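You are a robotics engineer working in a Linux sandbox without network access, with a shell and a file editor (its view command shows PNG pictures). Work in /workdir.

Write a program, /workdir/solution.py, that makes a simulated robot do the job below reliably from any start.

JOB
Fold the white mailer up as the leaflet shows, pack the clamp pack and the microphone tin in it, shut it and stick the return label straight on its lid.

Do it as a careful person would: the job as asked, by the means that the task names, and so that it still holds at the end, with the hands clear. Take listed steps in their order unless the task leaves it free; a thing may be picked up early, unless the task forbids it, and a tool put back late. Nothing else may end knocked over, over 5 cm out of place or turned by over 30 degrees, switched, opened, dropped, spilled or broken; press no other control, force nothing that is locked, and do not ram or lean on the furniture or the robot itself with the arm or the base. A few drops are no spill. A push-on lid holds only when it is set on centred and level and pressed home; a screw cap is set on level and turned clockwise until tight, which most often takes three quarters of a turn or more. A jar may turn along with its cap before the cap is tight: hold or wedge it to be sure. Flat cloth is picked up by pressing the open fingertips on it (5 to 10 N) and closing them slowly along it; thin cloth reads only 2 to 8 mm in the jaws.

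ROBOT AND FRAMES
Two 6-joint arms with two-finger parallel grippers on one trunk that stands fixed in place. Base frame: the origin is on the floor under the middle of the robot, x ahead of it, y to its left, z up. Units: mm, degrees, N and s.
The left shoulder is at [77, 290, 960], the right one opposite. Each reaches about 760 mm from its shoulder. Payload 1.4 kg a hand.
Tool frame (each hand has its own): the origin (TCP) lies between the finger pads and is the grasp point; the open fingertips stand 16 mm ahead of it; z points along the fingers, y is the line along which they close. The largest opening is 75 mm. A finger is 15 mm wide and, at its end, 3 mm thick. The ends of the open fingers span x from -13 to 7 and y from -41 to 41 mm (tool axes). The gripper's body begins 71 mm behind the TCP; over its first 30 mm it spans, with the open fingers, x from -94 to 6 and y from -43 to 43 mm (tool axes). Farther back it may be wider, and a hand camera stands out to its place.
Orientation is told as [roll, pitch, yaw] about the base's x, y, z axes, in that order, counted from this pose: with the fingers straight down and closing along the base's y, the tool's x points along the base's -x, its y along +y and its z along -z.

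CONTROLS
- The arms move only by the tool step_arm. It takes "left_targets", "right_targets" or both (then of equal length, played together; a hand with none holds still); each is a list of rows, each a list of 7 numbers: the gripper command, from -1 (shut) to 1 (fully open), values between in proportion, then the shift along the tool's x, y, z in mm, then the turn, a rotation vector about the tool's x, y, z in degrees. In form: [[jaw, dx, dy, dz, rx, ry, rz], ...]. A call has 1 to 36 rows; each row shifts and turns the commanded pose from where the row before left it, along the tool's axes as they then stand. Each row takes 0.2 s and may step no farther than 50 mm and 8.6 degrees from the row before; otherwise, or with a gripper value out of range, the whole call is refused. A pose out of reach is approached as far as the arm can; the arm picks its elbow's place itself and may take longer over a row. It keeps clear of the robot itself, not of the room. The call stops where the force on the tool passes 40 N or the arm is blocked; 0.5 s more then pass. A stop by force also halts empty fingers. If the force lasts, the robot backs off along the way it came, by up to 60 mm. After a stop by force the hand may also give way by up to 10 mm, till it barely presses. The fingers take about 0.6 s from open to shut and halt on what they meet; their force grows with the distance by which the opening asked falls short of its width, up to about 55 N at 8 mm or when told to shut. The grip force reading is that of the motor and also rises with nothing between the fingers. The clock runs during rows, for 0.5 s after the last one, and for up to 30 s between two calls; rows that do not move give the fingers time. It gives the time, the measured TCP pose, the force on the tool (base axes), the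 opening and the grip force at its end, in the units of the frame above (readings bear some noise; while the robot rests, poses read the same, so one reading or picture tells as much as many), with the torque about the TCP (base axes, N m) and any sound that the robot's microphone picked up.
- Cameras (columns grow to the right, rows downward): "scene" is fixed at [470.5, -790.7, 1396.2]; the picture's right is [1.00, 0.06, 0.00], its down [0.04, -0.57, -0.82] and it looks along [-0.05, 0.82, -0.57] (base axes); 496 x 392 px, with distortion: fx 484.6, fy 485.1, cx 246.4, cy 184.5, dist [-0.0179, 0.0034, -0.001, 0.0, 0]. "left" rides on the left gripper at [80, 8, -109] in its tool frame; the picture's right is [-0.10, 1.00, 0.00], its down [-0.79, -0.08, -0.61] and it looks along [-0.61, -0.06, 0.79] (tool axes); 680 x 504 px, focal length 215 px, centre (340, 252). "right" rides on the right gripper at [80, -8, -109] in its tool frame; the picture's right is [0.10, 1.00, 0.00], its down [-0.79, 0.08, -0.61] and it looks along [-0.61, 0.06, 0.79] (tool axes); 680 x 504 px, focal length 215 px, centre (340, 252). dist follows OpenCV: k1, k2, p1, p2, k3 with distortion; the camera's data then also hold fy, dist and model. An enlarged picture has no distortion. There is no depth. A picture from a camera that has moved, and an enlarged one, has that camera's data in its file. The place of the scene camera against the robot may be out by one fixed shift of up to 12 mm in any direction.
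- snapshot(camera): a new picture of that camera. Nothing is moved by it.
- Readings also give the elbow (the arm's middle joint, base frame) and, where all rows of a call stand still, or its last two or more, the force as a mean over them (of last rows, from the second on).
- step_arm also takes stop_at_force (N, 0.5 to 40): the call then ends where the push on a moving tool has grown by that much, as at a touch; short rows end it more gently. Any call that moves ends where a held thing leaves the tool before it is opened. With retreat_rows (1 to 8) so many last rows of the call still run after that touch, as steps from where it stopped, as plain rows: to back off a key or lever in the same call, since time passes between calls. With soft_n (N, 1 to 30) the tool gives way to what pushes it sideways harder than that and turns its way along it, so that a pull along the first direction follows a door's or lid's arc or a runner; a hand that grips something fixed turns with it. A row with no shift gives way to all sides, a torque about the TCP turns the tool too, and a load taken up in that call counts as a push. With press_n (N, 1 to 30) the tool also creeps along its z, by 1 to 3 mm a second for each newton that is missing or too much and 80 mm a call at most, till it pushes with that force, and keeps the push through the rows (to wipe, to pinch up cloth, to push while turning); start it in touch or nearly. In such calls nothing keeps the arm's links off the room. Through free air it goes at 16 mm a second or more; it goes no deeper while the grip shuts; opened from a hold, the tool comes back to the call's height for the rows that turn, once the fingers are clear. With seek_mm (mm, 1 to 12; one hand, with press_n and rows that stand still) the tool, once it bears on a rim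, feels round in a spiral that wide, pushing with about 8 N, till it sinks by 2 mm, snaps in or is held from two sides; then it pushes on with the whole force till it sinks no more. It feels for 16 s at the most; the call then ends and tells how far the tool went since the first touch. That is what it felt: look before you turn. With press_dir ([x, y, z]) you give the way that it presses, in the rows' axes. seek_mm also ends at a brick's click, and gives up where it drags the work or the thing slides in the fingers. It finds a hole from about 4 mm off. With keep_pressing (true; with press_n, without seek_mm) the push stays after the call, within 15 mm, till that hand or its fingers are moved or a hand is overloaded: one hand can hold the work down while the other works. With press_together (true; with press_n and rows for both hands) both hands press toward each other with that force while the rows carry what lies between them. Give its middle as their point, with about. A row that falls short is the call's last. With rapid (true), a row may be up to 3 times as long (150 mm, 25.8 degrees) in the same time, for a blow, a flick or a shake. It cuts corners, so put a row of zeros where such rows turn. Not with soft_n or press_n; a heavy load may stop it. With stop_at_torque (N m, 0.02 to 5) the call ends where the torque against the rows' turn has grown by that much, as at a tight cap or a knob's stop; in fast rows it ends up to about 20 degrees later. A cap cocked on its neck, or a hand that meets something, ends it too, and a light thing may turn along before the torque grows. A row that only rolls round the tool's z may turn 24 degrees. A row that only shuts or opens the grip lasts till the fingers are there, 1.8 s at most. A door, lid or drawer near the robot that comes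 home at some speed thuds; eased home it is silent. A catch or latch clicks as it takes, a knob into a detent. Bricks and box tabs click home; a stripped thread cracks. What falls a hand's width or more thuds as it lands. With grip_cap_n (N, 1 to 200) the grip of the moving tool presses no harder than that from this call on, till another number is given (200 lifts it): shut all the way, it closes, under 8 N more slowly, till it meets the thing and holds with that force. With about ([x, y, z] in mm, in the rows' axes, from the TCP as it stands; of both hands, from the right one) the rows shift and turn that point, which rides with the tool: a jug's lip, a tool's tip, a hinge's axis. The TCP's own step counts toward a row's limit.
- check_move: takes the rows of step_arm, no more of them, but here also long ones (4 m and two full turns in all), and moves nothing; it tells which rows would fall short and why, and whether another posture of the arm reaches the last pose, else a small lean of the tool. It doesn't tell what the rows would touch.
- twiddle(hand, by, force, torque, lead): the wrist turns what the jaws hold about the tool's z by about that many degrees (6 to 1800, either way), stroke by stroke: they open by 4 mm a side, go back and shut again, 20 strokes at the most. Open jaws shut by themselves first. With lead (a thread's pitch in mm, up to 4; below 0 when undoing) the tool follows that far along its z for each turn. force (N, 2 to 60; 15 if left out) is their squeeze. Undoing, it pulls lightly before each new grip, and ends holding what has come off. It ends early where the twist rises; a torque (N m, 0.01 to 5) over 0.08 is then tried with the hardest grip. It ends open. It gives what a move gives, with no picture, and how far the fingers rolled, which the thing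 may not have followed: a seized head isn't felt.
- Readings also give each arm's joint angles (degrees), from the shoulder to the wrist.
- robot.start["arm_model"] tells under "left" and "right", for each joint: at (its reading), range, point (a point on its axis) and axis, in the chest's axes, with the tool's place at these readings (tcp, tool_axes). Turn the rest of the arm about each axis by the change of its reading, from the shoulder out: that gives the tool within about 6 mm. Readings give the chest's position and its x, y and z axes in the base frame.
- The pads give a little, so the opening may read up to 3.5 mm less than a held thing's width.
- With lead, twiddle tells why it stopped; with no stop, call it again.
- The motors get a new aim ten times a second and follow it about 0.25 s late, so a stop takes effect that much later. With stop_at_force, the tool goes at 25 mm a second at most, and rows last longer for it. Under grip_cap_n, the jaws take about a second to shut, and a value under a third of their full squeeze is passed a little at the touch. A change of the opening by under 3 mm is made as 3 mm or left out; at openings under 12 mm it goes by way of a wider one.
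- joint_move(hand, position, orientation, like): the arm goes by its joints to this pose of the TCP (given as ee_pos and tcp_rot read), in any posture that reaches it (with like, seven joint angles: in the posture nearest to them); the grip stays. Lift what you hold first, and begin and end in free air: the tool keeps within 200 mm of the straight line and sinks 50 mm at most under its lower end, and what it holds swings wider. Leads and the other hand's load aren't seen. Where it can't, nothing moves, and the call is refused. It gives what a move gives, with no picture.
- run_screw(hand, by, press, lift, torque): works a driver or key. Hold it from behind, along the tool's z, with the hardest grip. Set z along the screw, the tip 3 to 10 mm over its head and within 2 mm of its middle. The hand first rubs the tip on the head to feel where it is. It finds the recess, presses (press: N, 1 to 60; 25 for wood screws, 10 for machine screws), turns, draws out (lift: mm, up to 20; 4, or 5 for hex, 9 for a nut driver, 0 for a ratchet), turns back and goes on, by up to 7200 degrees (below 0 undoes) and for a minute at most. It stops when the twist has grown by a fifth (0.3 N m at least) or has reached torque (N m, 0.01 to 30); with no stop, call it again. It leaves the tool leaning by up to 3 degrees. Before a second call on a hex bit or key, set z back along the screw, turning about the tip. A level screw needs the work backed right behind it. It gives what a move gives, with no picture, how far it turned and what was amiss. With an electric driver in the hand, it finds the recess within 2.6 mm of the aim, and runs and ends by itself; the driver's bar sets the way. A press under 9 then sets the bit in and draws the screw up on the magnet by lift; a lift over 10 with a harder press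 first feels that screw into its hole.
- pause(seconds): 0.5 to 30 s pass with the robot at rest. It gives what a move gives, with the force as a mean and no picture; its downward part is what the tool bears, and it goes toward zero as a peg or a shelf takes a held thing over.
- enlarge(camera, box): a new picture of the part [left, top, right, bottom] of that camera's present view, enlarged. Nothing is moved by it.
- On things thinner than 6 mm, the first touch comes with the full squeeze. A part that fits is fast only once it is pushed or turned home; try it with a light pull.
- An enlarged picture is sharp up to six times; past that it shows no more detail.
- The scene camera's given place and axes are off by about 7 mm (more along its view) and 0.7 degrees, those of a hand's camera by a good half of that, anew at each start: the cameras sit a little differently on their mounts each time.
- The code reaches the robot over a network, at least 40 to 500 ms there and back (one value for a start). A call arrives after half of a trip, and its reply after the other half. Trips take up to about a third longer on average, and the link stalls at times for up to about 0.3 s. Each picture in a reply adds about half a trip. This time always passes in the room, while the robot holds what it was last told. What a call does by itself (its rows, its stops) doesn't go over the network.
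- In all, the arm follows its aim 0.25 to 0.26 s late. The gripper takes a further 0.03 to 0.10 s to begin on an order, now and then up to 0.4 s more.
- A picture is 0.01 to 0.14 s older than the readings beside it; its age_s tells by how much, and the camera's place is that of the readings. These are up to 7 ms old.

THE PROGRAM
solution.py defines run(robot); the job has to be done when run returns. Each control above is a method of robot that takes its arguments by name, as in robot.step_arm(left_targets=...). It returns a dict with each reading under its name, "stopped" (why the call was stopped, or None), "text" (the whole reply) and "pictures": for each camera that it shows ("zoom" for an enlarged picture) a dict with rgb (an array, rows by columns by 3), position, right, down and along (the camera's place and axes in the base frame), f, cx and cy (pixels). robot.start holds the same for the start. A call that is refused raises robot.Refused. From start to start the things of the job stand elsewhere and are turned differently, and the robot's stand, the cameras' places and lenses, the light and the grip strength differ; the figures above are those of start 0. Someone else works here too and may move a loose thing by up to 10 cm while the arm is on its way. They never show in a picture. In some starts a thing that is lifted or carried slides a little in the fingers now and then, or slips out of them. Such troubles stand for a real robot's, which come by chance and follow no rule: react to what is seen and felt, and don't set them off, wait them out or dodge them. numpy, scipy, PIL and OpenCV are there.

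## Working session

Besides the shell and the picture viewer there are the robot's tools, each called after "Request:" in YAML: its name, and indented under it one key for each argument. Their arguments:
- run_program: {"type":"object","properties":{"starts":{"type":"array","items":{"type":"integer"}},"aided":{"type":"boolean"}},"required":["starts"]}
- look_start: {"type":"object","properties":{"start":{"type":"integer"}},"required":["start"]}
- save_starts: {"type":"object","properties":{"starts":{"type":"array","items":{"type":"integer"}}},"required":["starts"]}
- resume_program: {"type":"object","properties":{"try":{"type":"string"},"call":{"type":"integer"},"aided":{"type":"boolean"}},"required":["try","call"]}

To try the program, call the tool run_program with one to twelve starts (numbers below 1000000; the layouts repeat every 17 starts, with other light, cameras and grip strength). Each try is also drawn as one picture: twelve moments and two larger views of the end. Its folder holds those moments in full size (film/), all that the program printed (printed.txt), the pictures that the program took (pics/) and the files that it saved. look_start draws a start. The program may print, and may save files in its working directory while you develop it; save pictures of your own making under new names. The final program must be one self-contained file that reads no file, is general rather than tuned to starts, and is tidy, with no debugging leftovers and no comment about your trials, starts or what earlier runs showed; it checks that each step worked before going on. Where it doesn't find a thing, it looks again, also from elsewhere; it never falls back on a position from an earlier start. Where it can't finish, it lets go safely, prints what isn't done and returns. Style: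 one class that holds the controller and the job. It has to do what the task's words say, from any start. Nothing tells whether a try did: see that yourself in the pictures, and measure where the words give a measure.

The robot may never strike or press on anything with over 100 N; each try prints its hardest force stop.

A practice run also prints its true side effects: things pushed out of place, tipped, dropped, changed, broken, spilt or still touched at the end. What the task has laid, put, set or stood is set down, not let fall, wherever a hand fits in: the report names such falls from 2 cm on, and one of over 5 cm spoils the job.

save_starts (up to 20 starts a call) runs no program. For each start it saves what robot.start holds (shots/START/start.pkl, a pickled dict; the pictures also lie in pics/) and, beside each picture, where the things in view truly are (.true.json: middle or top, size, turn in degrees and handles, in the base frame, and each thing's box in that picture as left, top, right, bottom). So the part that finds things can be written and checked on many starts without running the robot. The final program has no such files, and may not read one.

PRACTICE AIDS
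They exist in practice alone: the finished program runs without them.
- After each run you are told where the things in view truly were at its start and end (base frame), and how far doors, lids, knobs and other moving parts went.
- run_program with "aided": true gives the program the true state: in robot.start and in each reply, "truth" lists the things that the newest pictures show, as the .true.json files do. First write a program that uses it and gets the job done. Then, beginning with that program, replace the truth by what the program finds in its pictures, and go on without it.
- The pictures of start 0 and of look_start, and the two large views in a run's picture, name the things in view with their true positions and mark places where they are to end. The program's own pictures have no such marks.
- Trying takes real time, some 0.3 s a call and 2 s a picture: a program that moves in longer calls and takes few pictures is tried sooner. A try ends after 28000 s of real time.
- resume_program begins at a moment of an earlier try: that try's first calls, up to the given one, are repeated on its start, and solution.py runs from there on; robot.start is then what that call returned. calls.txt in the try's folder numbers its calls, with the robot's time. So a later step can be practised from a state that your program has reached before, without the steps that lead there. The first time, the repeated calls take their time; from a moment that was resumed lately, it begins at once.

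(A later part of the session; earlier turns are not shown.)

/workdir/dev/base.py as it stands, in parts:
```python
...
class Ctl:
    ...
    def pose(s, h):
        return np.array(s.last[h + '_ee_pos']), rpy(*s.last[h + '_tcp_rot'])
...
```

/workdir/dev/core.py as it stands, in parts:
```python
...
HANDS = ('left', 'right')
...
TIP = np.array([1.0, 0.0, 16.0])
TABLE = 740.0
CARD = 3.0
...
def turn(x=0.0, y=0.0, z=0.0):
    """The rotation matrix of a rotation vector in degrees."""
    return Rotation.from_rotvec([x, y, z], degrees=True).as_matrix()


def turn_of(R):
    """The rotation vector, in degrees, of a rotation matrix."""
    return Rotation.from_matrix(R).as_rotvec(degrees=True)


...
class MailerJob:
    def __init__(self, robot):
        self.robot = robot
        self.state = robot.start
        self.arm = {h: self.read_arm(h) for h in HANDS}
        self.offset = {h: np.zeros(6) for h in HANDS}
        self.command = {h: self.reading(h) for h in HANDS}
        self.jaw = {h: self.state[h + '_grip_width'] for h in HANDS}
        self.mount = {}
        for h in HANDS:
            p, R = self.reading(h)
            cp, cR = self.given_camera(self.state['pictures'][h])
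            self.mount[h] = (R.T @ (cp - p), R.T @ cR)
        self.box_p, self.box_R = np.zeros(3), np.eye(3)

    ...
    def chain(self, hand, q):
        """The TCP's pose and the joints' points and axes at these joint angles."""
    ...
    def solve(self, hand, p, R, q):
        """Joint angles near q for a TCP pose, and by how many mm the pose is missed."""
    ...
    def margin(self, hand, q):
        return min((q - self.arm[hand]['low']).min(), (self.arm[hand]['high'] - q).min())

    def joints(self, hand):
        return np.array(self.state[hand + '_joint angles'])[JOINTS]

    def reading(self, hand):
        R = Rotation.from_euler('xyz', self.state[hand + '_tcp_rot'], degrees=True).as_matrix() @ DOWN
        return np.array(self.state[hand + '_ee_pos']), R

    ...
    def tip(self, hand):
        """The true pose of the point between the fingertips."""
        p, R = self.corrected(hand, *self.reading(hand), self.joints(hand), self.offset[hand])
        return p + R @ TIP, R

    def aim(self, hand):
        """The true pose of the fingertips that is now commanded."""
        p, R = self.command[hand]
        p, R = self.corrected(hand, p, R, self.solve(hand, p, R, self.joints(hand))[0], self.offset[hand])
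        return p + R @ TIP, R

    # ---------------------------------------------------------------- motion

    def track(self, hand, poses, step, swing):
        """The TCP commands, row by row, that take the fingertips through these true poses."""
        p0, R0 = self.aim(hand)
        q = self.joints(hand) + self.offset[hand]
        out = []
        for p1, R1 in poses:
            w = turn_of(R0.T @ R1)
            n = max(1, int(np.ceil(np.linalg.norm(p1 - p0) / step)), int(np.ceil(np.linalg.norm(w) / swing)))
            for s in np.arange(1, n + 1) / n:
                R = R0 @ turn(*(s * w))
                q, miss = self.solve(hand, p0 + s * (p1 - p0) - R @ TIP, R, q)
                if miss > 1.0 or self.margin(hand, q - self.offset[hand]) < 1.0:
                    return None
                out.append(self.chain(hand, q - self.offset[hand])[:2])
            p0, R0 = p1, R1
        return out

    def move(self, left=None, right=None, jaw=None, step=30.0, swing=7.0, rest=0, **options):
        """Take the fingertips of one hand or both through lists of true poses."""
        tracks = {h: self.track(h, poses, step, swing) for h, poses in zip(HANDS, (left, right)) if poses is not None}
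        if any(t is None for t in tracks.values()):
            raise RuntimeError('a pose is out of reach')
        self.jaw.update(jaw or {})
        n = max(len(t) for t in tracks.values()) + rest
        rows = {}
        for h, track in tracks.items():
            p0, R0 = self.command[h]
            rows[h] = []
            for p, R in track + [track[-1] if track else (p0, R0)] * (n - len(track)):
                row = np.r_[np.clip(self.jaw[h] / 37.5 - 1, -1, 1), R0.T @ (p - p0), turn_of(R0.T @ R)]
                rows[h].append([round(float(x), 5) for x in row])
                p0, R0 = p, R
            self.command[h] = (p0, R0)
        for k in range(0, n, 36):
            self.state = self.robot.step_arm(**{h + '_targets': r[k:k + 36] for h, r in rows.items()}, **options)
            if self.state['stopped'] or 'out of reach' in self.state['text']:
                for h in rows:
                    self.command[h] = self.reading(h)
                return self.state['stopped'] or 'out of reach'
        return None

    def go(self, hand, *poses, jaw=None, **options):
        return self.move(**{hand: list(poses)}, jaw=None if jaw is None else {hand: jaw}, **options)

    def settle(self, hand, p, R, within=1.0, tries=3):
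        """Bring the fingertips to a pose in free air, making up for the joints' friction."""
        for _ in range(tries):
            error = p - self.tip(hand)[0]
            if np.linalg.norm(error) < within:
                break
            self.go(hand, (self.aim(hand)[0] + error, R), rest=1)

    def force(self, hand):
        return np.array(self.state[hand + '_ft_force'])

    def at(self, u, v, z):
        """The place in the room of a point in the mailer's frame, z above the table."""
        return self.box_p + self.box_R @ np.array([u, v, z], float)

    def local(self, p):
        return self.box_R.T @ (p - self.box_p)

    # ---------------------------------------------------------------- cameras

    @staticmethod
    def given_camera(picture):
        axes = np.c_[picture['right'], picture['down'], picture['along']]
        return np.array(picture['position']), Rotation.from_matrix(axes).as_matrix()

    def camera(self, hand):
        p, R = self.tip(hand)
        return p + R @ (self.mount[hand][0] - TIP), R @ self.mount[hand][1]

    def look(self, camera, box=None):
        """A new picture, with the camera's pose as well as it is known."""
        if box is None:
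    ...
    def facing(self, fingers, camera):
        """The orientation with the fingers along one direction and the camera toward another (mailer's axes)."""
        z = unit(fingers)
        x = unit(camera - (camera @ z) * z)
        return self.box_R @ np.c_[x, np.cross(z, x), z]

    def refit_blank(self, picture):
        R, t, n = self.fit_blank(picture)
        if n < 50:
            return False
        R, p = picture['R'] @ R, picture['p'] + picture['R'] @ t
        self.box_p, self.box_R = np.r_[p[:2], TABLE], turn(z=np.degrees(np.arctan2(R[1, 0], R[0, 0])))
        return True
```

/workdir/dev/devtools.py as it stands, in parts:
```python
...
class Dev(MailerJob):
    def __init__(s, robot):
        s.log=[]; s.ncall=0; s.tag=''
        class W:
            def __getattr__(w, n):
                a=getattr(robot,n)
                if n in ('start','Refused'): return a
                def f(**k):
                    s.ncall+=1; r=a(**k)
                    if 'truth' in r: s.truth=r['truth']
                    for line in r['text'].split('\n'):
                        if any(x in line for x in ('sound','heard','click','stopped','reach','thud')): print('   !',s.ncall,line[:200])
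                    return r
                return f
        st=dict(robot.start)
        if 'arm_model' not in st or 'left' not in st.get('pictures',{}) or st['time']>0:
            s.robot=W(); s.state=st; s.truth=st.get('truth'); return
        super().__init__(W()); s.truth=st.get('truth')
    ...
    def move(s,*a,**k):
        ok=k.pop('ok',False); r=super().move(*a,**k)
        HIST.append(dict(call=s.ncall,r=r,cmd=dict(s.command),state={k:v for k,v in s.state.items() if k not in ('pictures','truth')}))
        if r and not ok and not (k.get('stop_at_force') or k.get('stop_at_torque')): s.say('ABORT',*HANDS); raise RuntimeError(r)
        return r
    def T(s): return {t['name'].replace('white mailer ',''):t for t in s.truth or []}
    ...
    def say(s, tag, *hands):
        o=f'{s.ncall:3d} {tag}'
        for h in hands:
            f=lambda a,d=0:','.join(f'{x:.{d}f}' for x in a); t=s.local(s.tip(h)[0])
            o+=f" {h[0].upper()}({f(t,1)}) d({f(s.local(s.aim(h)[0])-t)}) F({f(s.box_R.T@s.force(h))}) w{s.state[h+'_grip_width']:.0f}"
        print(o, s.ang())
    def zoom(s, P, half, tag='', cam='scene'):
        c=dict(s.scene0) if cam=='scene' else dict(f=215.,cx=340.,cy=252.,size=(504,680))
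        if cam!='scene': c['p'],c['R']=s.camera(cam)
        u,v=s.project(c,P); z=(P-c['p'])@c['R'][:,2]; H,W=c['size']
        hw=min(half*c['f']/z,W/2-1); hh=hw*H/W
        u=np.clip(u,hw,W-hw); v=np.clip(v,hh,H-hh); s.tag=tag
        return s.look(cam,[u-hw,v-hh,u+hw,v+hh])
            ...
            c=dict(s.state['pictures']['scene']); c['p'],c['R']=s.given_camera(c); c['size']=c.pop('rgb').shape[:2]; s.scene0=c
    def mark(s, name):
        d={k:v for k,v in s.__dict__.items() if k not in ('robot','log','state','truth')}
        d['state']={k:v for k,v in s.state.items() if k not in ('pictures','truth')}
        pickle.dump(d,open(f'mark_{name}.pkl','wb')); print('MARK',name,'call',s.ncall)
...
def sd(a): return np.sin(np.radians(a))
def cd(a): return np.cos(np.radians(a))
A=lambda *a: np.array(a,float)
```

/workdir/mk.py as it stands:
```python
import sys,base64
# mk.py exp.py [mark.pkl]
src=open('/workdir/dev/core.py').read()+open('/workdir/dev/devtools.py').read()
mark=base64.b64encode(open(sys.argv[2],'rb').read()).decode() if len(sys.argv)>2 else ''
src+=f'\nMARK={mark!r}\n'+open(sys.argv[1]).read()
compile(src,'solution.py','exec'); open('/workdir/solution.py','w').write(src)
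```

View /workdir/tmp/a.jpg

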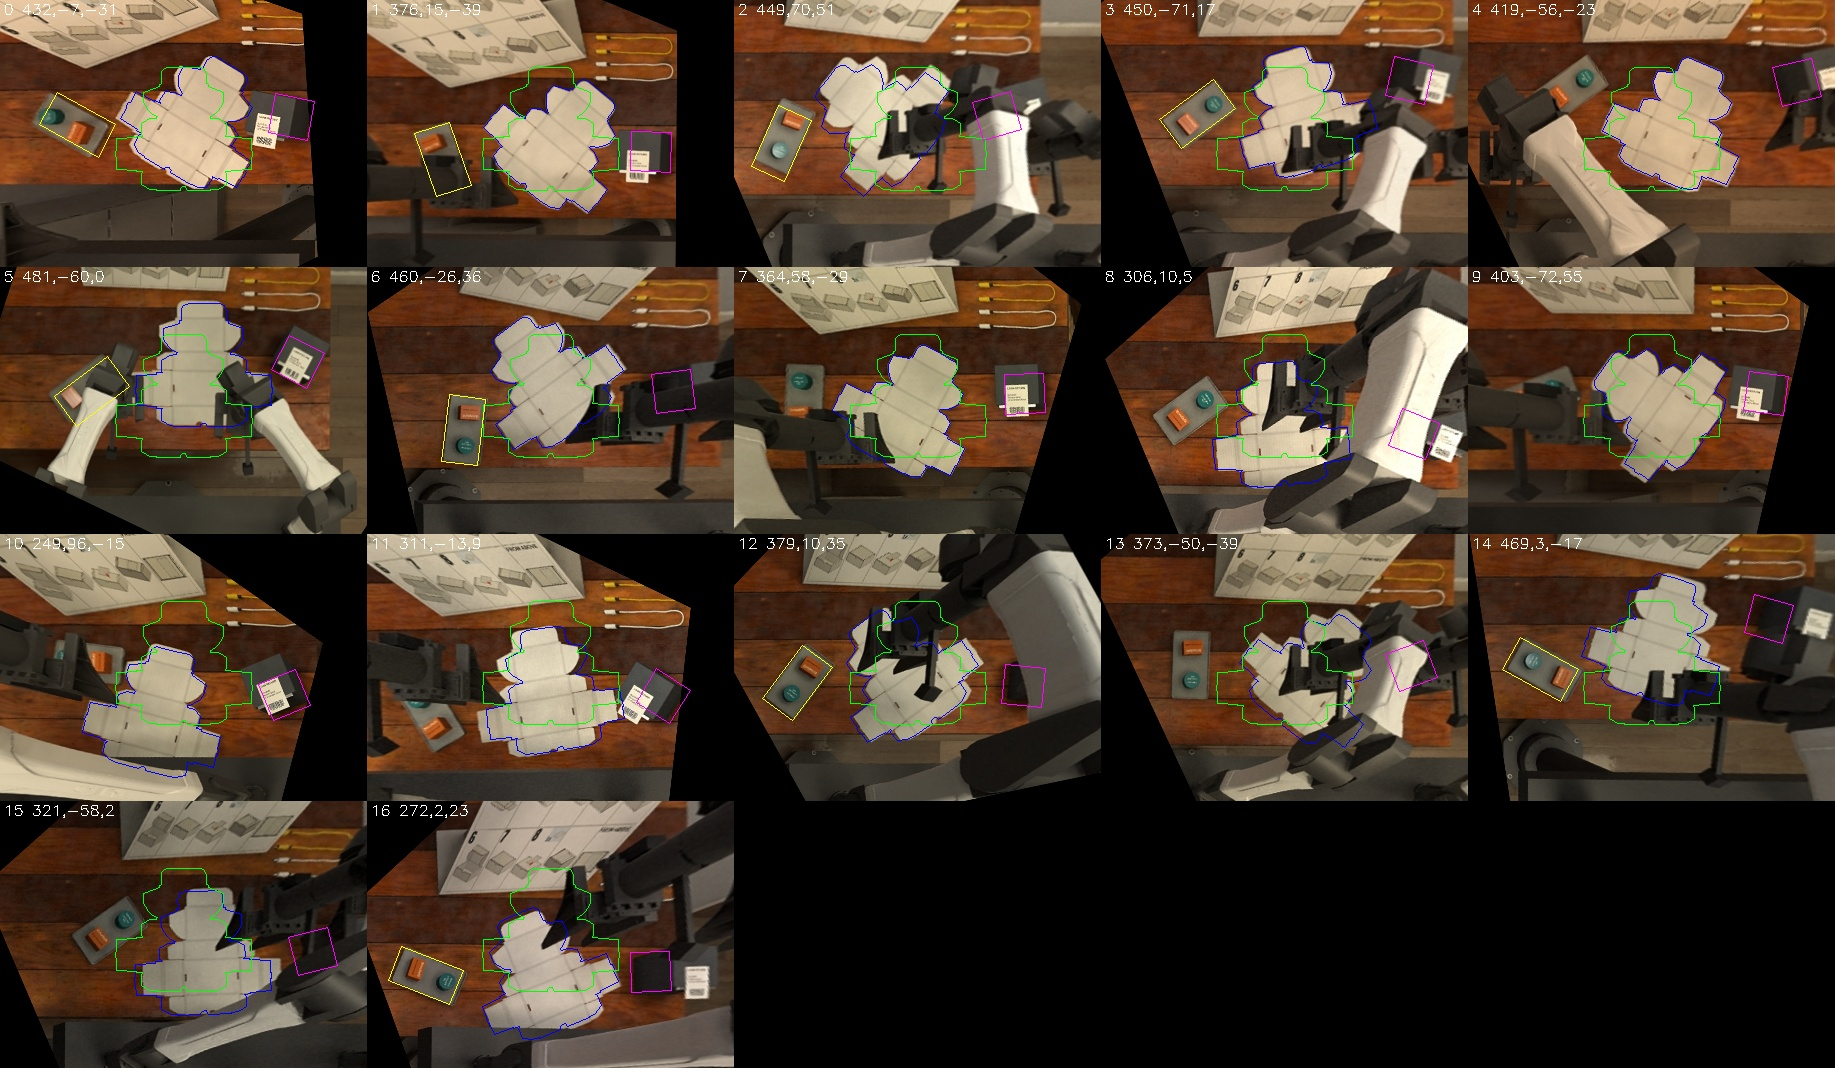

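```bash
cd /workdir
python3 - <<'E'
t=open('dev/core.py').read()
a=t.index("    def aim(self, hand):"); b=t.index("    def force(self, hand):")
t=t[:a]+'''    # ---------------------------------------------------------------- motion

    def track(self, hand, poses, step, swing):
        """The TCP commands, row by row, that take the fingertips through these true poses, or None.

        A pose is (place, orientation) or has a third part: the force and torque that the tips are to exert there.
        """
        p0, R0, W0 = self.goal[hand]
        q = self.joints(hand) + self.offset[hand]
        out = []
        for p1, R1, W1 in map(self.full, poses):
            w = turn_of(R0.T @ R1)
            rows = np.linalg.norm(w) / swing + np.linalg.norm(W1 - W0) / 8
            n = max(1, int(np.ceil(max(rows, np.linalg.norm(p1 - p0) / step))))
            for s in np.arange(1, n + 1) / n:
                p, R, W = p0 + s * (p1 - p0), R0 @ turn(*(s * w)), W0 + s * (W1 - W0)
                q, miss = self.solve(hand, p - R @ TIP, R, q)
                points, axes = self.chain(hand, q)[2:]
                torques = np.cross(axes, (p - points) / 1000) @ W[:3] + axes @ W[3:]
                aim = q - self.offset[hand] + np.degrees(torques / STIFFNESS)
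                if miss > 1.0 or self.margin(hand, aim) < 1.0:
                    return None
                out.append(self.chain(hand, aim)[:2])
            p0, R0, W0 = p1, R1, W1
        return out

    @staticmethod
    def full(pose):
        load = pose[2] if len(pose) > 2 else []
        return np.array(pose[0], float), pose[1], np.r_[load, np.zeros(6 - len(load))]

    def move(self, left=None, right=None, jaw=None, step=30.0, swing=7.0, rest=0, **options):
        """Take the fingertips of one hand or both through lists of true poses."""
        paths = {h: poses for h, poses in zip(HANDS, (left, right)) if poses is not None}
        tracks = {h: self.track(h, poses, step, swing) for h, poses in paths.items()}
        if any(t is None for t in tracks.values()):
            raise RuntimeError('a pose is out of reach')
        self.jaw.update(jaw or {})
        n = max(len(t) for t in tracks.values()) + rest
        rows = {}
        for h, track in tracks.items():
            p0, R0 = self.command[h]
            rows[h] = []
            for p, R in track + [track[-1] if track else (p0, R0)] * (n - len(track)):
                row = np.r_[np.clip(self.jaw[h] / 37.5 - 1, -1, 1), R0.T @ (p - p0), turn_of(R0.T @ R)]
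                rows[h].append([round(float(x), 5) for x in row])
                p0, R0 = p, R
            self.command[h] = (p0, R0)
            if paths[h]:
                self.goal[h] = self.full(paths[h][-1])
        for k in range(0, n, 36):
            self.state = self.robot.step_arm(**{h + '_targets': r[k:k + 36] for h, r in rows.items()}, **options)
            if self.state['stopped'] or 'out of reach' in self.state['text']:
                for h in rows:
                    self.command[h], self.goal[h] = self.reading(h), self.full(self.tip(h))
                return self.state['stopped'] or 'out of reach'
        return None

    def go(self, hand, *poses, jaw=None, **options):
        return self.move(**{hand: list(poses)}, jaw=None if jaw is None else {hand: jaw}, **options)

    def settle(self, hand, p, R, within=1.0, tries=3):
        """Bring the fingertips to a pose in free air, making up for the joints' friction."""
        for _ in range(tries):
            error = p - self.tip(hand)[0]
            if np.linalg.norm(error) < within:
                break
            self.go(hand, (self.goal[hand][0] + error, R), rest=1)

'''+t[b:]
t=t.replace("TABLE = 740.0","STIFFNESS = np.array([80.0, 80.0, 80.0, 10.0, 10.0, 10.0])\nTABLE = 740.0")
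t=t.replace("        self.jaw = {h:","        self.goal = {h: self.full(self.tip(h)) for h in HANDS}\n        self.jaw = {h:")
open('dev/core.py','w').write(t)
t=open('dev/devtools.py').read()
t=t.replace("s.local(s.aim(h)[0])","s.local(s.goal[h][0])")
t=t.replace("s.log=[]\ndef run","s.log=[]\n        if not hasattr(s,'goal'): s.goal={h:s.full(s.tip(h)) for h in HANDS}\ndef run")
t=t.replace(""" F({f(s.box_R.T@s.force(h))})""",""" r({f(s.box_R.T@turn_of(s.goal[h][1]@s.tip(h)[1].T))}) F({f(s.box_R.T@s.force(h))})""")
t=t.replace("cmd=dict(s.command),","cmd=dict(s.command),goal=dict(s.goal),")
t=t.replace("    def mark(s","""    def P(s,pos,R,F=(0,0,0),off=(0,0,0)):
        F=s.box_R@np.array(F,float); return s.at(*pos),R,np.r_[F,np.cross(s.box_R@np.array(off,float)/1000,F)]
    def rot(s,R,u=0,v=0,z=0): return s.box_R@turn(u,v,z)@s.box_R.T@R
    def mark(s""")
open('dev/devtools.py','w').write(t)
E
cat > dev/e11.py <<'E'
def experiment(s):
    h='right'; v=-45
    R0=s.facing([sd(3),0.1,-1],A(0,-1,0))
    s.go(h,(s.at(-81,v,60),R0),jaw=75,rest=1)
    s.refit_blank(s.look(h))
    p=s.at(-77,v,12); s.go(h,(p,R0),rest=1); s.settle(h,p,R0); s.say('above',h)
    s.go(h,s.P((-77,v,1),R0,(0,0,-4)),step=4); s.say('down',h)
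    s.go(h,s.P((-77,v,1),R0,(0,0,-24),(15,0,0))); s.say('down',h)
    s.go(h,jaw=0,rest=8,grip_cap_n=7); s.say('pinch',h); print(s.state[h+'_grasp_force'])
    w=s.state[h+'_grip_width']; c=s.local(s.tip(h)[0]); lead=A(c[0]+w/2,v,3)
    for t in (15,30,45):
        M=turn(y=t); R=s.rot(R0,v=t); w=s.state[h+'_grip_width']; o=M@A(w/2,0,0)
        s.go(h,s.P(lead-o,R,(0,0,-24),o*0.8),step=6,swing=4); s.say(f't{t}',h)
    s.zoom(s.at(-60,-20,20),120,'up')
    s.go(h,s.tip(h),jaw=75,grip_cap_n=200); s.say('open',h)
    s.go(h,s.P((-80,v,90),R0),step=15,rest=1); s.say('off',h)
    R=s.rot(R0,v=-35)
    s.go(h,s.P((-110,v,75),R),s.P((-79,v,28),R),jaw=50,step=15,rest=1); s.say('around',h)
    s.zoom(s.at(-60,-20,20),120,'around')
    s.go(h,jaw=0,rest=3); s.say('grip',h)
    s.zoom(s.at(-60,-20,20),120,'grip')
    s.mark('grip')
    for a in (70,90,105):
        s.go(h,s.P((-51.4-33*cd(a),v,1.5+33*sd(a)),s.rot(R0,v=a-87),(0,0,-3)),swing=5); s.say(f'a{a}',h)
    s.go(h,jaw=40,rest=3); s.say('open',h)
    s.go(h,jaw=0,rest=3)
    for a in (120,135):
        s.go(h,s.P((-51.4-33*cd(a),v,1.5+33*sd(a)),s.rot(R0,v=a-87),(0,0,-3)),swing=5); s.say(f'a{a}',h)
        s.go(h,jaw=40,rest=3); s.say('open',h)
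        s.go(h,jaw=0,rest=3)
    s.zoom(s.at(-60,-20,20),120,'end')
E
python3 mk.py dev/e11.py tmp/cal0.pkl
```

```text
(no output)
```

Request:
resume_program:
  try: "009_start0"
  call: 35
  aided: true

```text
start 0: the program ran to its end; ended at 104 s after 29 calls; force stops 0; side effects: none; picture: runs/016_start0/film.png
truly, at the start (base frame, mm): white mailer middle [432.0, -7.0, 741.0], turned -121.0 degrees; clamp pack middle [454.0, 276.0, 752.0], turned -25.0 degrees; white mailer inside top [435.0, -9.0, 743.0], turned -121.0 degrees; microphone tin middle [500.0, 360.0, 752.0], turned -29.0 degrees; return label middle [460.0, -315.0, 815.0], turned -101.0 degrees; white mailer left front ear middle [417.0, 122.0, 741.0], turned to -0.0 degrees (shut 90.0, open 0.0); white mailer front wall middle [364.0, 35.0, 741.0], turned to 0.0 degrees (shut 90.0, open 0.0); white mailer right front ear middle [312.0, -54.0, 741.0], turned to -0.0 degrees (shut 90.0, open 0.0); white mailer right wall top middle [358.0, -130.0, 741.0], turned to -0.0 degrees (shut 90.0, open 0.0); white mailer right inner wall middle [342.0, -156.0, 741.0], turned to -0.0 degrees (shut 90.0, open 0.0); white mailer left outer wall middle [490.0, 89.0, 741.0], turned to -0.0 degrees (shut 90.0, open 0.0); white mailer right outer wall middle [374.0, -103.0, 741.0], turned to -0.0 degrees (shut 90.0, open 0.0); white mailer left wall top middle [506.0, 117.0, 741.0], turned to -0.0 degrees (shut 90.0, open 0.0); white mailer left inner wall middle [522.0, 143.0, 741.0], turned to -0.0 degrees (shut 90.0, open 0.0); white mailer right back ear middle [446.0, -135.0, 741.0], turned to 0.0 degrees (shut 90.0, open 0.0); loan tray middle [477.0, 318.0, 744.0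], turned -29.0 degrees
truly, at the end (base frame, mm): white mailer middle [432.0, -8.0, 741.0], turned -120.0 degrees; clamp pack middle [454.0, 276.0, 752.0], turned -25.0 degrees; white mailer inside top [436.0, -10.0, 743.0], turned -120.0 degrees; microphone tin middle [500.0, 360.0, 752.0], turned -29.0 degrees; return label middle [460.0, -315.0, 815.0], turned -101.0 degrees; white mailer right outer wall middle [376.0, -105.0, 742.0], turned to 0.0 degrees (shut 90.0, open 0.0); white mailer front wall middle [363.0, 32.0, 742.0], turned to 0.8 degrees (shut 90.0, open 0.0); white mailer right front ear middle [313.0, -57.0, 742.0], turned to 0.0 degrees (shut 90.0, open 0.0); white mailer right wall top middle [360.0, -132.0, 742.0], turned to -0.0 degrees (shut 90.0, open 0.0); white mailer back wall middle [501.0, -49.0, 741.0], turned to -0.0 degrees (shut 90.0, open 0.0); white mailer right back ear middle [449.0, -136.0, 742.0], turned to 0.0 degrees (shut 90.0, open 0.0); white mailer right inner wall middle [344.0, -159.0, 742.0], turned to 0.0 degrees (shut 90.0, open 0.0); white mailer left outer wall middle [489.0, 89.0, 742.0], turned to 0.1 degrees (shut 90.0, open 0.0); white mailer left front ear middle [416.0, 120.0, 742.0], turned to 0.0 degrees (shut 90.0, open 0.0); white mailer left back ear middle [552.0, 41.0, 742.0], turned to 0.0 degrees (shut 90.0, open 0.0); white mailer lid middle [569.0, -88.0, 741.0], turned to 0.0 degrees (shut 90.0, open 0.0)
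truly, parts that move: white mailer left front ear turns from 90 (shut) to 0 (open) degrees: -0 at the start, -0 to -0 on the way, 0 at the end; white mailer front wall turns from 90 (shut) to 0 (open) degrees: 0 at the start, 0 to 0.8 on the way, 0.8 at the end; white mailer right front ear turns from 90 (shut) to 0 (open) degrees: -0 at the start, -0 to -0 on the way, 0 at the end; white mailer right wall top turns from 90 (shut) to 0 (open) degrees: -0 at the start, -0 to -0 on the way, -0 at the end; white mailer right inner wall turns from 90 (shut) to 0 (open) degrees: -0 at the start, -0 to -0 on the way, 0 at the end; white mailer left outer wall turns from 90 (shut) to 0 (open) degrees: -0 at the start, -0 to 0.1 on the way, 0.1 at the end; white mailer right outer wall turns from 90 (shut) to 0 (open) degrees: -0 at the start, -0 to -0 on the way, 0 at the end; white mailer left wall top turns from 90 (shut) to 0 (open) degrees: -0 at the start, -0 to -0 on the way, 0 at the end
 39 above R(-77.2,-44.9,11.3) d(4,-1,-4) r(-1,-0,0) F(-0,-0,2) w75  |box 0,5,1 y1 t0
 40 down R(-78.4,-47.2,3.7) d(1,2,-3) r(0,-0,0) F(-1,-2,6) w75  |box 0,5,1 y1 t0
 41 down R(-82.3,-47.8,0.5) d(5,3,0) r(1,-2,-0) F(0,-3,24) w75  |box 0,5,1 y1 t0
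 42 pinch R(-81.7,-47.9,0.5) d(5,3,0) r(1,-1,-0) F(-0,1,25) w69  |box -2,5,1 y1 t0
4.8
 43 t15 R(-69.2,-47.5,5.1) d(-11,2,7) r(0,3,-0) F(1,-2,20) w40 F=1 |box -3,5,1 y1 t0
 44 t30 R(-50.1,-47.3,1.3) d(-14,2,12) r(0,4,-1) F(1,-3,21) w0 F=1 |box -5,6,1 y1 t0
 45 t45 R(-45.3,-47.9,0.1) d(-2,3,3) r(2,2,-1) F(-4,-3,23) w0 F=1 |box -5,6,1 y1 t0
 47 open R(-70.5,-45.6,31.9) d(25,-2,-32) r(1,-7,2) F(-2,0,7) w74 F=1 |box -5,6,1 y1 t0
 48 off R(-81.1,-46.0,86.3) d(1,1,4) r(0,-1,-1) F(1,4,-1) w75 F=1 |box 1,4,1 y2 t0
 49 around R(-82.7,-42.1,31.4) d(4,-3,-3) r(-1,-1,0) F(-0,0,1) w50 F=1 |box 1,4,1 y2 t0
 51 grip R(-82.2,-44.4,27.5) d(3,-1,1) r(-0,-0,-0) F(0,-0,0) w0 F=1 |box 1,4,1 y2 t0
MARK grip call 52
 53 a70 R(-67.6,-52.6,18.2) d(5,8,14) r(2,-1,0) F(-0,-0,-1) w0 F=1 |box 1,4,1 y2 t0
 54 a90 R(-53.7,-47.3,31.6) d(2,2,3) r(0,0,0) F(-1,-3,1) w0 F=1 |box 1,4,1 y2 t0
 55 a105 R(-42.2,-46.4,29.0) d(-1,1,4) r(0,1,0) F(-2,-5,1) w0 F=1 |box 1,4,1 y2 t0
 56 open R(-42.4,-45.9,29.4) d(-0,1,4) r(0,1,0) F(-0,0,-0) w40 F=1 |box 1,4,1 y2 t0
 58 a120 R(-31.3,-45.2,23.9) d(-4,0,6) r(-0,2,-1) F(-2,-3,-0) w0 F=1 |box 1,4,1 y2 t0
 59 open R(-30.5,-44.9,23.4) d(-4,-0,7) r(-0,1,-1) F(-1,-0,0) w40 F=1 |box 1,4,1 y2 t0
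 61 a135 R(-23.5,-43.6,15.6) d(-5,-1,9) r(-1,2,-1) F(-6,-6,1) w0 F=1 |box 1,4,1 y2 t0
 62 open R(-28.7,-43.2,20.8) d(1,-2,4) r(-0,1,-1) F(-1,-0,2) w40 F=1 |box 1,4,1 y2 t0
```

```bash
cd /workdir; python3 - <<'E'
t=open('dev/e11.py').read()
t=t.replace("s.go(h,jaw=0,rest=8,grip_cap_n=7); s.say('pinch',h)","s.go(h,jaw=63,rest=3); s.say('pinch',h); print(s.state[h+'_grasp_force'])\n    s.go(h,jaw=0,rest=3,grip_cap_n=7); s.say('pinch',h)")
t=t.replace("-77","-76")
t=t.replace("    s.zoom(s.at(-60,-20,20),120,'up')\n","    s.zoom(s.at(-60,-20,20),120,'up')\n    if s.T()['front wall']['now']<20: return\n")
open('dev/e11.py','w').write(t)
E
python3 mk.py dev/e11.py tmp/cal0.pkl
```

```text
(no output)
```

Request:
resume_program:
  try: "009_start0"
  call: 35
  aided: true

```text
start 0: the program ran to its end; ended at 106 s after 31 calls; force stops 0; side effects: none; picture: runs/017_start0/film.png
truly, at the start (base frame, mm): white mailer middle [432.0, -7.0, 741.0], turned -121.0 degrees; clamp pack middle [454.0, 276.0, 752.0], turned -25.0 degrees; white mailer inside top [435.0, -9.0, 743.0], turned -121.0 degrees; microphone tin middle [500.0, 360.0, 752.0], turned -29.0 degrees; return label middle [460.0, -315.0, 815.0], turned -101.0 degrees; white mailer left front ear middle [417.0, 122.0, 741.0], turned to -0.0 degrees (shut 90.0, open 0.0); white mailer front wall middle [364.0, 35.0, 741.0], turned to 0.0 degrees (shut 90.0, open 0.0); white mailer right front ear middle [312.0, -54.0, 741.0], turned to -0.0 degrees (shut 90.0, open 0.0); white mailer right wall top middle [358.0, -130.0, 741.0], turned to -0.0 degrees (shut 90.0, open 0.0); white mailer right inner wall middle [342.0, -156.0, 741.0], turned to -0.0 degrees (shut 90.0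, open 0.0); white mailer left outer wall middle [490.0, 89.0, 741.0], turned to -0.0 degrees (shut 90.0, open 0.0); white mailer right outer wall middle [374.0, -103.0, 741.0], turned to -0.0 degrees (shut 90.0, open 0.0); white mailer left wall top middle [506.0, 117.0, 741.0], turned to -0.0 degrees (shut 90.0, open 0.0); white mailer left inner wall middle [522.0, 143.0, 741.0], turned to -0.0 degrees (shut 90.0, open 0.0); white mailer right back ear middle [446.0, -135.0, 741.0], turned to 0.0 degrees (shut 90.0, open 0.0); loan tray middle [477.0, 318.0, 744.0], turned -29.0 degrees
truly, at the end (base frame, mm): white mailer middle [447.0, -16.0, 742.0], turned -120.0 degrees; clamp pack middle [454.0, 276.0, 752.0], turned -25.0 degrees; white mailer inside top [451.0, -18.0, 743.0], turned -120.0 degrees; microphone tin middle [500.0, 360.0, 752.0], turned -29.0 degrees; return label middle [460.0, -315.0, 815.0], turned -101.0 degrees; white mailer front wall middle [379.0, 23.0, 749.0], turned to 15.4 degrees (shut 90.0, open 0.0); white mailer right front ear middle [329.0, -67.0, 749.0], turned to 0.0 degrees (shut 90.0, open 0.0); white mailer right outer wall middle [392.0, -113.0, 742.0], turned to 0.0 degrees (shut 90.0, open 0.0); white mailer right wall top middle [376.0, -141.0, 742.0], turned to 0.0 degrees (shut 90.0, open 0.0); white mailer back wall middle [517.0, -56.0, 741.0], turned to -0.0 degrees (shut 90.0, open 0.0); white mailer right back ear middle [465.0, -144.0, 742.0], turned to 0.0 degrees (shut 90.0, open 0.0); white mailer right inner wall middle [361.0, -168.0, 742.0], turned to 0.0 degrees (shut 90.0, open 0.0); white mailer left front ear middle [430.0, 111.0, 749.0], turned to -0.0 degrees (shut 90.0, open 0.0); white mailer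 left outer wall middle [502.0, 81.0, 742.0], turned to 0.0 degrees (shut 90.0, open 0.0); white mailer left back ear middle [566.0, 34.0, 742.0], turned to 0.0 degrees (shut 90.0, open 0.0); white mailer left wall top middle [518.0, 109.0, 742.0], turned to -0.0 degrees (shut 90.0, open 0.0)
truly, parts that move: white mailer left front ear turns from 90 (shut) to 0 (open) degrees: -0 at the start, -0 to -0 on the way, -0 at the end; white mailer front wall turns from 90 (shut) to 0 (open) degrees: 0 at the start, 0 to 44.2 on the way, 15.4 at the end; white mailer right front ear turns from 90 (shut) to 0 (open) degrees: -0 at the start, -0 to -0 on the way, 0 at the end; white mailer right wall top turns from 90 (shut) to 0 (open) degrees: -0 at the start, -0 to -0 on the way, 0 at the end; white mailer right inner wall turns from 90 (shut) to 0 (open) degrees: -0 at the start, -0 to -0 on the way, 0 at the end; white mailer left outer wall turns from 90 (shut) to 0 (open) degrees: -0 at the start, -0 to 0.1 on the way, 0 at the end; white mailer right outer wall turns from 90 (shut) to 0 (open) degrees: -0 at the start, -0 to 0.1 on the way, 0 at the end; white mailer left wall top turns from 90 (shut) to 0 (open) degrees: -0 at the start, -0 to -0 on the way, -0 at the end
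 40 above R(-75.1,-45.3,12.2) d(2,-1,-5) r(-1,-0,0) F(-0,-1,1) w75  |box 0,5,1 y1 t0
 41 down R(-77.8,-46.6,3.7) d(2,2,-3) r(-0,-1,-0) F(0,-4,6) w75  |box 0,5,1 y1 t0
 42 down R(-80.2,-47.5,0.6) d(4,2,0) r(0,-2,-0) F(1,-2,23) w75  |box 0,5,1 y1 t0
 43 pinch R(-80.1,-47.4,0.5) d(4,2,0) r(0,-1,-0) F(-0,-2,24) w64  |box -1,6,1 y1 t0
9.7
 44 pinch R(-80.1,-47.4,0.5) d(4,2,0) r(0,-1,-0) F(0,-1,24) w64  |box -1,6,1 y1 t0
9.0
 45 t15 R(-76.9,-47.8,6.9) d(-2,3,4) r(1,2,-0) F(-1,2,21) w64 F=14 |box -1,6,1 y1 t0
 46 t30 R(-72.8,-47.9,13.8) d(-3,3,5) r(1,3,-1) F(-3,-1,22) w61 F=30 |box -1,6,1 y1 t0
 47 t45 R(-68.1,-47.9,18.9) d(-1,3,6) r(1,2,-1) F(-3,-1,23) w56 F=44 |box -0,6,1 y1 t0
 49 open R(-75.7,-47.6,31.4) d(8,-0,-12) r(0,-3,1) F(2,5,3) w74 F=18 |box -0,6,1 y1 t0
 50 off R(-79.7,-45.7,84.2) d(-0,1,6) r(1,-1,-0) F(1,3,-1) w75 F=18 |box 0,5,2 y1 t0
 51 around R(-81.3,-41.9,31.8) d(2,-3,-4) r(-1,-1,0) F(0,0,1) w50 F=18 |box 2,5,2 y1 t0
 53 grip R(-81.0,-43.3,29.4) d(2,-2,-1) r(-1,-1,0) F(0,-0,1) w0 F=18 |box 17,6,2 y2 t0
MARK grip call 54
 55 a70 R(-68.3,-51.9,18.2) d(6,7,14) r(1,-1,0) F(-0,1,-2) w0 F=16 |box 18,6,2 y2 t0
 56 a90 R(-52.9,-46.5,31.4) d(2,2,3) r(-0,0,0) F(-2,-4,-0) w0 F=15 |box 18,6,2 y2 t0
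 57 a105 R(-41.0,-48.2,28.0) d(-2,3,5) r(0,1,0) F(-2,-6,1) w0 F=15 |box 18,6,2 y2 t0
 58 open R(-41.0,-47.6,28.3) d(-2,3,5) r(0,1,0) F(0,1,-1) w40 F=15 |box 18,6,2 y2 t0
 60 a120 R(-31.0,-45.7,23.2) d(-4,1,7) r(-0,2,-0) F(-3,-4,2) w0 F=15 |box 18,6,2 y2 t0
 61 open R(-31.2,-45.3,23.5) d(-4,0,7) r(-0,2,-0) F(0,1,-0) w40 F=15 |box 18,6,2 y2 t0
 63 a135 R(-22.1,-44.4,15.3) d(-6,-1,10) r(-1,2,-1) F(-5,-6,1) w0 F=15 |box 18,6,2 y2 t0
 64 open R(-27.2,-44.1,20.9) d(-1,-1,4) r(-1,1,-1) F(0,-0,2) w40 F=15 |box 18,6,2 y2 t0
```

```bash
cd /workdir
cat > dev/e12.py <<'E'
def experiment(s):
    h='right'; v=-45
    R0=s.facing([sd(3),0.1,-1],A(0,-1,0))
    s.go(h,s.P((-60,v,25),s.rot(R0,v=45)),jaw=75,rest=1,grip_cap_n=200) if 0 else None
    s.goal[h]=s.full(s.tip(h)); s.command[h]=s.reading(h); s.jaw[h]=0
E
cat > dev/e12.py <<'E'
def F(s): return s.T()['front wall']['now']
def experiment(s):
    h='right'; v=-45
    R0=s.facing([sd(3),0.1,-1],A(0,-1,0))
    s.go(h,(s.at(-81,v,60),R0),jaw=75,rest=1)
    s.refit_blank(s.look(h))
    p=s.at(-76,v,12); s.go(h,(p,R0),rest=1); s.settle(h,p,R0)
    s.go(h,s.P((-76,v,1),R0,(0,0,-4)),step=4)
    s.go(h,s.P((-76,v,1),R0,(0,0,-24),(15,0,0)))
    s.go(h,jaw=63,rest=3)
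    s.go(h,jaw=0,rest=2,grip_cap_n=7)
    w=s.state[h+'_grip_width']; c=s.local(s.tip(h)[0]); lead=A(c[0]+w/2+3,v,1)
    for t in (15,30,45):
        M=turn(y=t); R=s.rot(R0,v=t); w=s.state[h+'_grip_width']; o=M@A(w/2,0,0)
        s.go(h,s.P(lead-o,R,(0,0,-24),o*0.8),step=6,swing=4); s.say(f't{t}',h)
    o=M@A(37,0,0)
    s.go(h,s.P(lead-o,R,(0,0,-10),o*0.8),jaw=74,grip_cap_n=200,rest=2); s.say('open',h)
    s.robot.pause(seconds=10); s.say('10s')
    s.go(h,s.P((-80,v,90),R0),step=15,rest=1); s.say('off',h)
    R=s.rot(R0,v=-42)
    s.go(h,s.P((-130,v,60),R),s.P((-115,v,19),R),jaw=40,step=15,rest=1); s.say('behind',h)
    s.go(h,s.P((-78,v,18),R),step=6,rest=1); s.say('around',h)
    s.zoom(s.at(-60,-20,20),120,'around')
    s.go(h,s.P((-78,v,22),R),jaw=0,rest=3); s.say('grip',h)
    s.zoom(s.at(-60,-20,20),120,'grip')
    s.mark('grip')
    if s.state[h+'_grip_width']<0.5: return
    for a in (70,90,105,120,135):
        s.go(h,s.P((-51.4-33*cd(a),v,1.5+33*sd(a)),s.rot(R0,v=a-87),(0,0,-3)),swing=5); s.say(f'a{a}',h)
        if a>=90:
            s.go(h,jaw=60,rest=3); s.say('open',h)
            s.go(h,jaw=0,rest=3)
    s.zoom(s.at(-60,-20,20),120,'end')
E
python3 mk.py dev/e12.py tmp/cal0.pkl
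```

```text
(no output)
```

Request:
resume_program:
  try: "009_start0"
  call: 35
  aided: true

```text
start 0: the program ran to its end; ended at 93 s after 15 calls; force stops 0; side effects: none; picture: runs/018_start0/film.png
truly, at the start (base frame, mm): white mailer middle [432.0, -7.0, 741.0], turned -121.0 degrees; clamp pack middle [454.0, 276.0, 752.0], turned -25.0 degrees; white mailer inside top [435.0, -9.0, 743.0], turned -121.0 degrees; microphone tin middle [500.0, 360.0, 752.0], turned -29.0 degrees; return label middle [460.0, -315.0, 815.0], turned -101.0 degrees; white mailer left front ear middle [417.0, 122.0, 741.0], turned to -0.0 degrees (shut 90.0, open 0.0); white mailer front wall middle [364.0, 35.0, 741.0], turned to 0.0 degrees (shut 90.0, open 0.0); white mailer right front ear middle [312.0, -54.0, 741.0], turned to -0.0 degrees (shut 90.0, open 0.0); white mailer right wall top middle [358.0, -130.0, 741.0], turned to -0.0 degrees (shut 90.0, open 0.0); white mailer right inner wall middle [342.0, -156.0, 741.0], turned to -0.0 degrees (shut 90.0, open 0.0); white mailer left outer wall middle [490.0, 89.0, 741.0], turned to -0.0 degrees (shut 90.0, open 0.0); white mailer right outer wall middle [374.0, -103.0, 741.0], turned to -0.0 degrees (shut 90.0, open 0.0); white mailer left wall top middle [506.0, 117.0, 741.0], turned to -0.0 degrees (shut 90.0, open 0.0); white mailer left inner wall middle [522.0, 143.0, 741.0], turned to -0.0 degrees (shut 90.0, open 0.0); white mailer right back ear middle [446.0, -135.0, 741.0], turned to 0.0 degrees (shut 90.0, open 0.0); loan tray middle [477.0, 318.0, 744.0], turned -29.0 degrees
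truly, at the end (base frame, mm): white mailer middle [429.0, -6.0, 742.0], turned -121.0 degrees; clamp pack middle [454.0, 276.0, 752.0], turned -25.0 degrees; white mailer inside top [433.0, -8.0, 743.0], turned -121.0 degrees; microphone tin middle [500.0, 360.0, 752.0], turned -29.0 degrees; return label middle [460.0, -315.0, 815.0], turned -101.0 degrees; white mailer front wall middle [361.0, 36.0, 742.0], turned to 1.4 degrees (shut 90.0, open 0.0); white mailer right front ear middle [309.0, -53.0, 742.0], turned to 0.0 degrees (shut 90.0, open 0.0); white mailer right outer wall middle [371.0, -102.0, 742.0], turned to 0.0 degrees (shut 90.0, open 0.0); white mailer left front ear middle [415.0, 123.0, 742.0], turned to 0.0 degrees (shut 90.0, open 0.0); white mailer right wall top middle [355.0, -129.0, 742.0], turned to -0.0 degrees (shut 90.0, open 0.0); white mailer right inner wall middle [339.0, -155.0, 742.0], turned to -0.0 degrees (shut 90.0, open 0.0); white mailer left outer wall middle [487.0, 90.0, 742.0], turned to 0.0 degrees (shut 90.0, open 0.0); white mailer back wall middle [498.0, -47.0, 742.0], turned to -0.0 degrees (shut 90.0, open 0.0); white mailer right back ear middle [444.0, -134.0, 742.0], turned to 0.0 degrees (shut 90.0, open 0.0); white mailer left wall top middle [504.0, 117.0, 742.0], turned to -0.0 degrees (shut 90.0, open 0.0); white mailer left inner wall middle [520.0, 144.0, 742.0], turned to -0.0 degrees (shut 90.0, open 0.0)
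truly, parts that move: white mailer left front ear turns from 90 (shut) to 0 (open) degrees: -0 at the start, -0 to -0 on the way, 0 at the end; white mailer front wall turns from 90 (shut) to 0 (open) degrees: 0 at the start, 0 to 13.6 on the way, 1.4 at the end; white mailer right front ear turns from 90 (shut) to 0 (open) degrees: -0 at the start, -0 to -0 on the way, 0 at the end; white mailer right wall top turns from 90 (shut) to 0 (open) degrees: -0 at the start, -0 to -0 on the way, -0 at the end; white mailer right inner wall turns from 90 (shut) to 0 (open) degrees: -0 at the start, -0 to -0 on the way, -0 at the end; white mailer left outer wall turns from 90 (shut) to 0 (open) degrees: -0 at the start, -0 to -0 on the way, 0 at the end; white mailer right outer wall turns from 90 (shut) to 0 (open) degrees: -0 at the start, -0 to -0 on the way, 0 at the end; white mailer left wall top turns from 90 (shut) to 0 (open) degrees: -0 at the start, -0 to -0 on the way, -0 at the end
 44 t15 R(-77.1,-49.2,6.9) d(1,4,3) r(1,2,-0) F(-4,-2,23) w65 F=14 |box -2,6,1 y1 t0
 45 t30 R(-67.1,-49.1,12.0) d(-6,4,5) r(1,2,-1) F(-0,-2,20) w52 F=1 |box -2,6,1 y1 t0
 46 t45 R(-53.2,-48.2,7.8) d(-10,3,12) r(1,3,-1) F(-2,-4,22) w21 F=1 |box -3,5,1 y1 t0
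 47 open R(-72.6,-47.3,28.9) d(2,2,-2) r(1,-1,0) F(4,3,10) w73 F=1 |box -3,5,1 y1 t0
 48 10s F=1 |box -3,5,1 y1 t0
 49 off R(-79.8,-46.8,86.0) d(-0,2,4) r(0,-1,-0) F(0,1,-0) w74 F=1 |box -3,5,2 y1 t0
   ! 50 right hand out of reach, approached as far as the arm can: row 9 (row 9: the arm would meet the robot's body; short by 7.0 mm and 0.0 degrees)
 50 ABORT L(-326.6,194.8,242.2) d(-1,-0,-1) r(-0,0,0) F(1,-0,0) w0 R(-126.0,-41.0,42.5) d(0,0,0) r(0,0,0) F(1,-1,2) w40 F=1 |box -3,5,2 y1 t0
ERR out of reach ['experiment:449', 'go:175', 'move:381']
```

```bash
cd /workdir; cat > dev/e12.py <<'E'
def F(s): return s.T()['front wall']['now']
def pinch(s,h,v,T):
    R0=s.facing([sd(3),0.1,-1],A(0,-1,0))
    s.go(h,(s.at(-81,v,60),R0),jaw=75,rest=1,grip_cap_n=200)
    u=s.local(np.array(s.T()['white mailer']['centre']))[0]-76
    p=s.at(u,v,12); s.go(h,(p,R0),rest=1); s.settle(h,p,R0)
    s.go(h,s.P((u,v,1),R0,(0,0,-4)),s.P((u,v,1),R0,(0,0,-24),(15,0,0)),step=4)
    s.go(h,jaw=63,rest=3)
    lead=A(u+31,v,3); path=[]
    for t in np.arange(1,7)*T/6:
        o=turn(y=t)@A(31-t/15,0,0); path.append(s.P(lead-o,s.rot(R0,v=t),(0,0,-24),o*0.8))
    s.go(h,*path,swing=8,jaw=0,grip_cap_n=7); s.say('tilt',h)
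    w=s.state[h+'_grip_width']
    o=turn(y=T)@A(37,0,0)
    s.go(h,s.P(lead-o,s.rot(R0,v=T),(0,0,-10),o*0.8),jaw=74,grip_cap_n=200,rest=2); s.say('open',h)
    return w>45
def experiment(s):
    h='right'; v=-45
    R0=s.facing([sd(3),0.1,-1],A(0,-1,0))
    s.go(h,(s.at(-81,v,60),R0),jaw=75,rest=1)
    s.refit_blank(s.look(h))
    for k in range(3):
        if pinch(s,h,v,42): break
    s.robot.pause(seconds=10); s.say('10s')
    s.go(h,s.P((-80,v,90),R0),step=15,rest=1)
    RL=s.facing([0.2,-0.4,-1],A(0,1,0))
    s.go('left',s.P((10,115,60),RL),s.P((10,115,14),RL),jaw=0)
    s.go('left',s.P((10,115,3),RL,(0,0,-20)),step=4)
    R=s.facing([0.4,0.4,-1],A(0,-1,0))
    s.go(h,s.P((-125,v,60),R),s.P((-120,v,9),R),jaw=0,step=15,rest=1); s.say('behind',h)
    s.mark('behind')
    s.go(h,s.P((-95,v,9),R,(2,0,0)),step=6); s.say('under',h)
    def pt(a,r=42,off=4): return (-51.4-r*cd(a)-off*sd(a),v,1.5+r*sd(a)-off*cd(a))
    a0=30
    for a in (60,90,110,130,150):
        s.go(h,*[s.P(pt(b),R,(3*sd(b),0,3*cd(b))) for b in np.linspace(a0,a,5)],step=10); s.say(f'a{a}',h)
        s.go(h,*[s.P(pt(b),R) for b in np.linspace(a,a*0.5-12,5)],step=10,rest=2); s.say('back',h); a0=a*0.5-12
    s.zoom(s.at(-60,-20,20),120,'end')
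E
python3 mk.py dev/e12.py tmp/cal0.pkl
```

```text
(no output)
```

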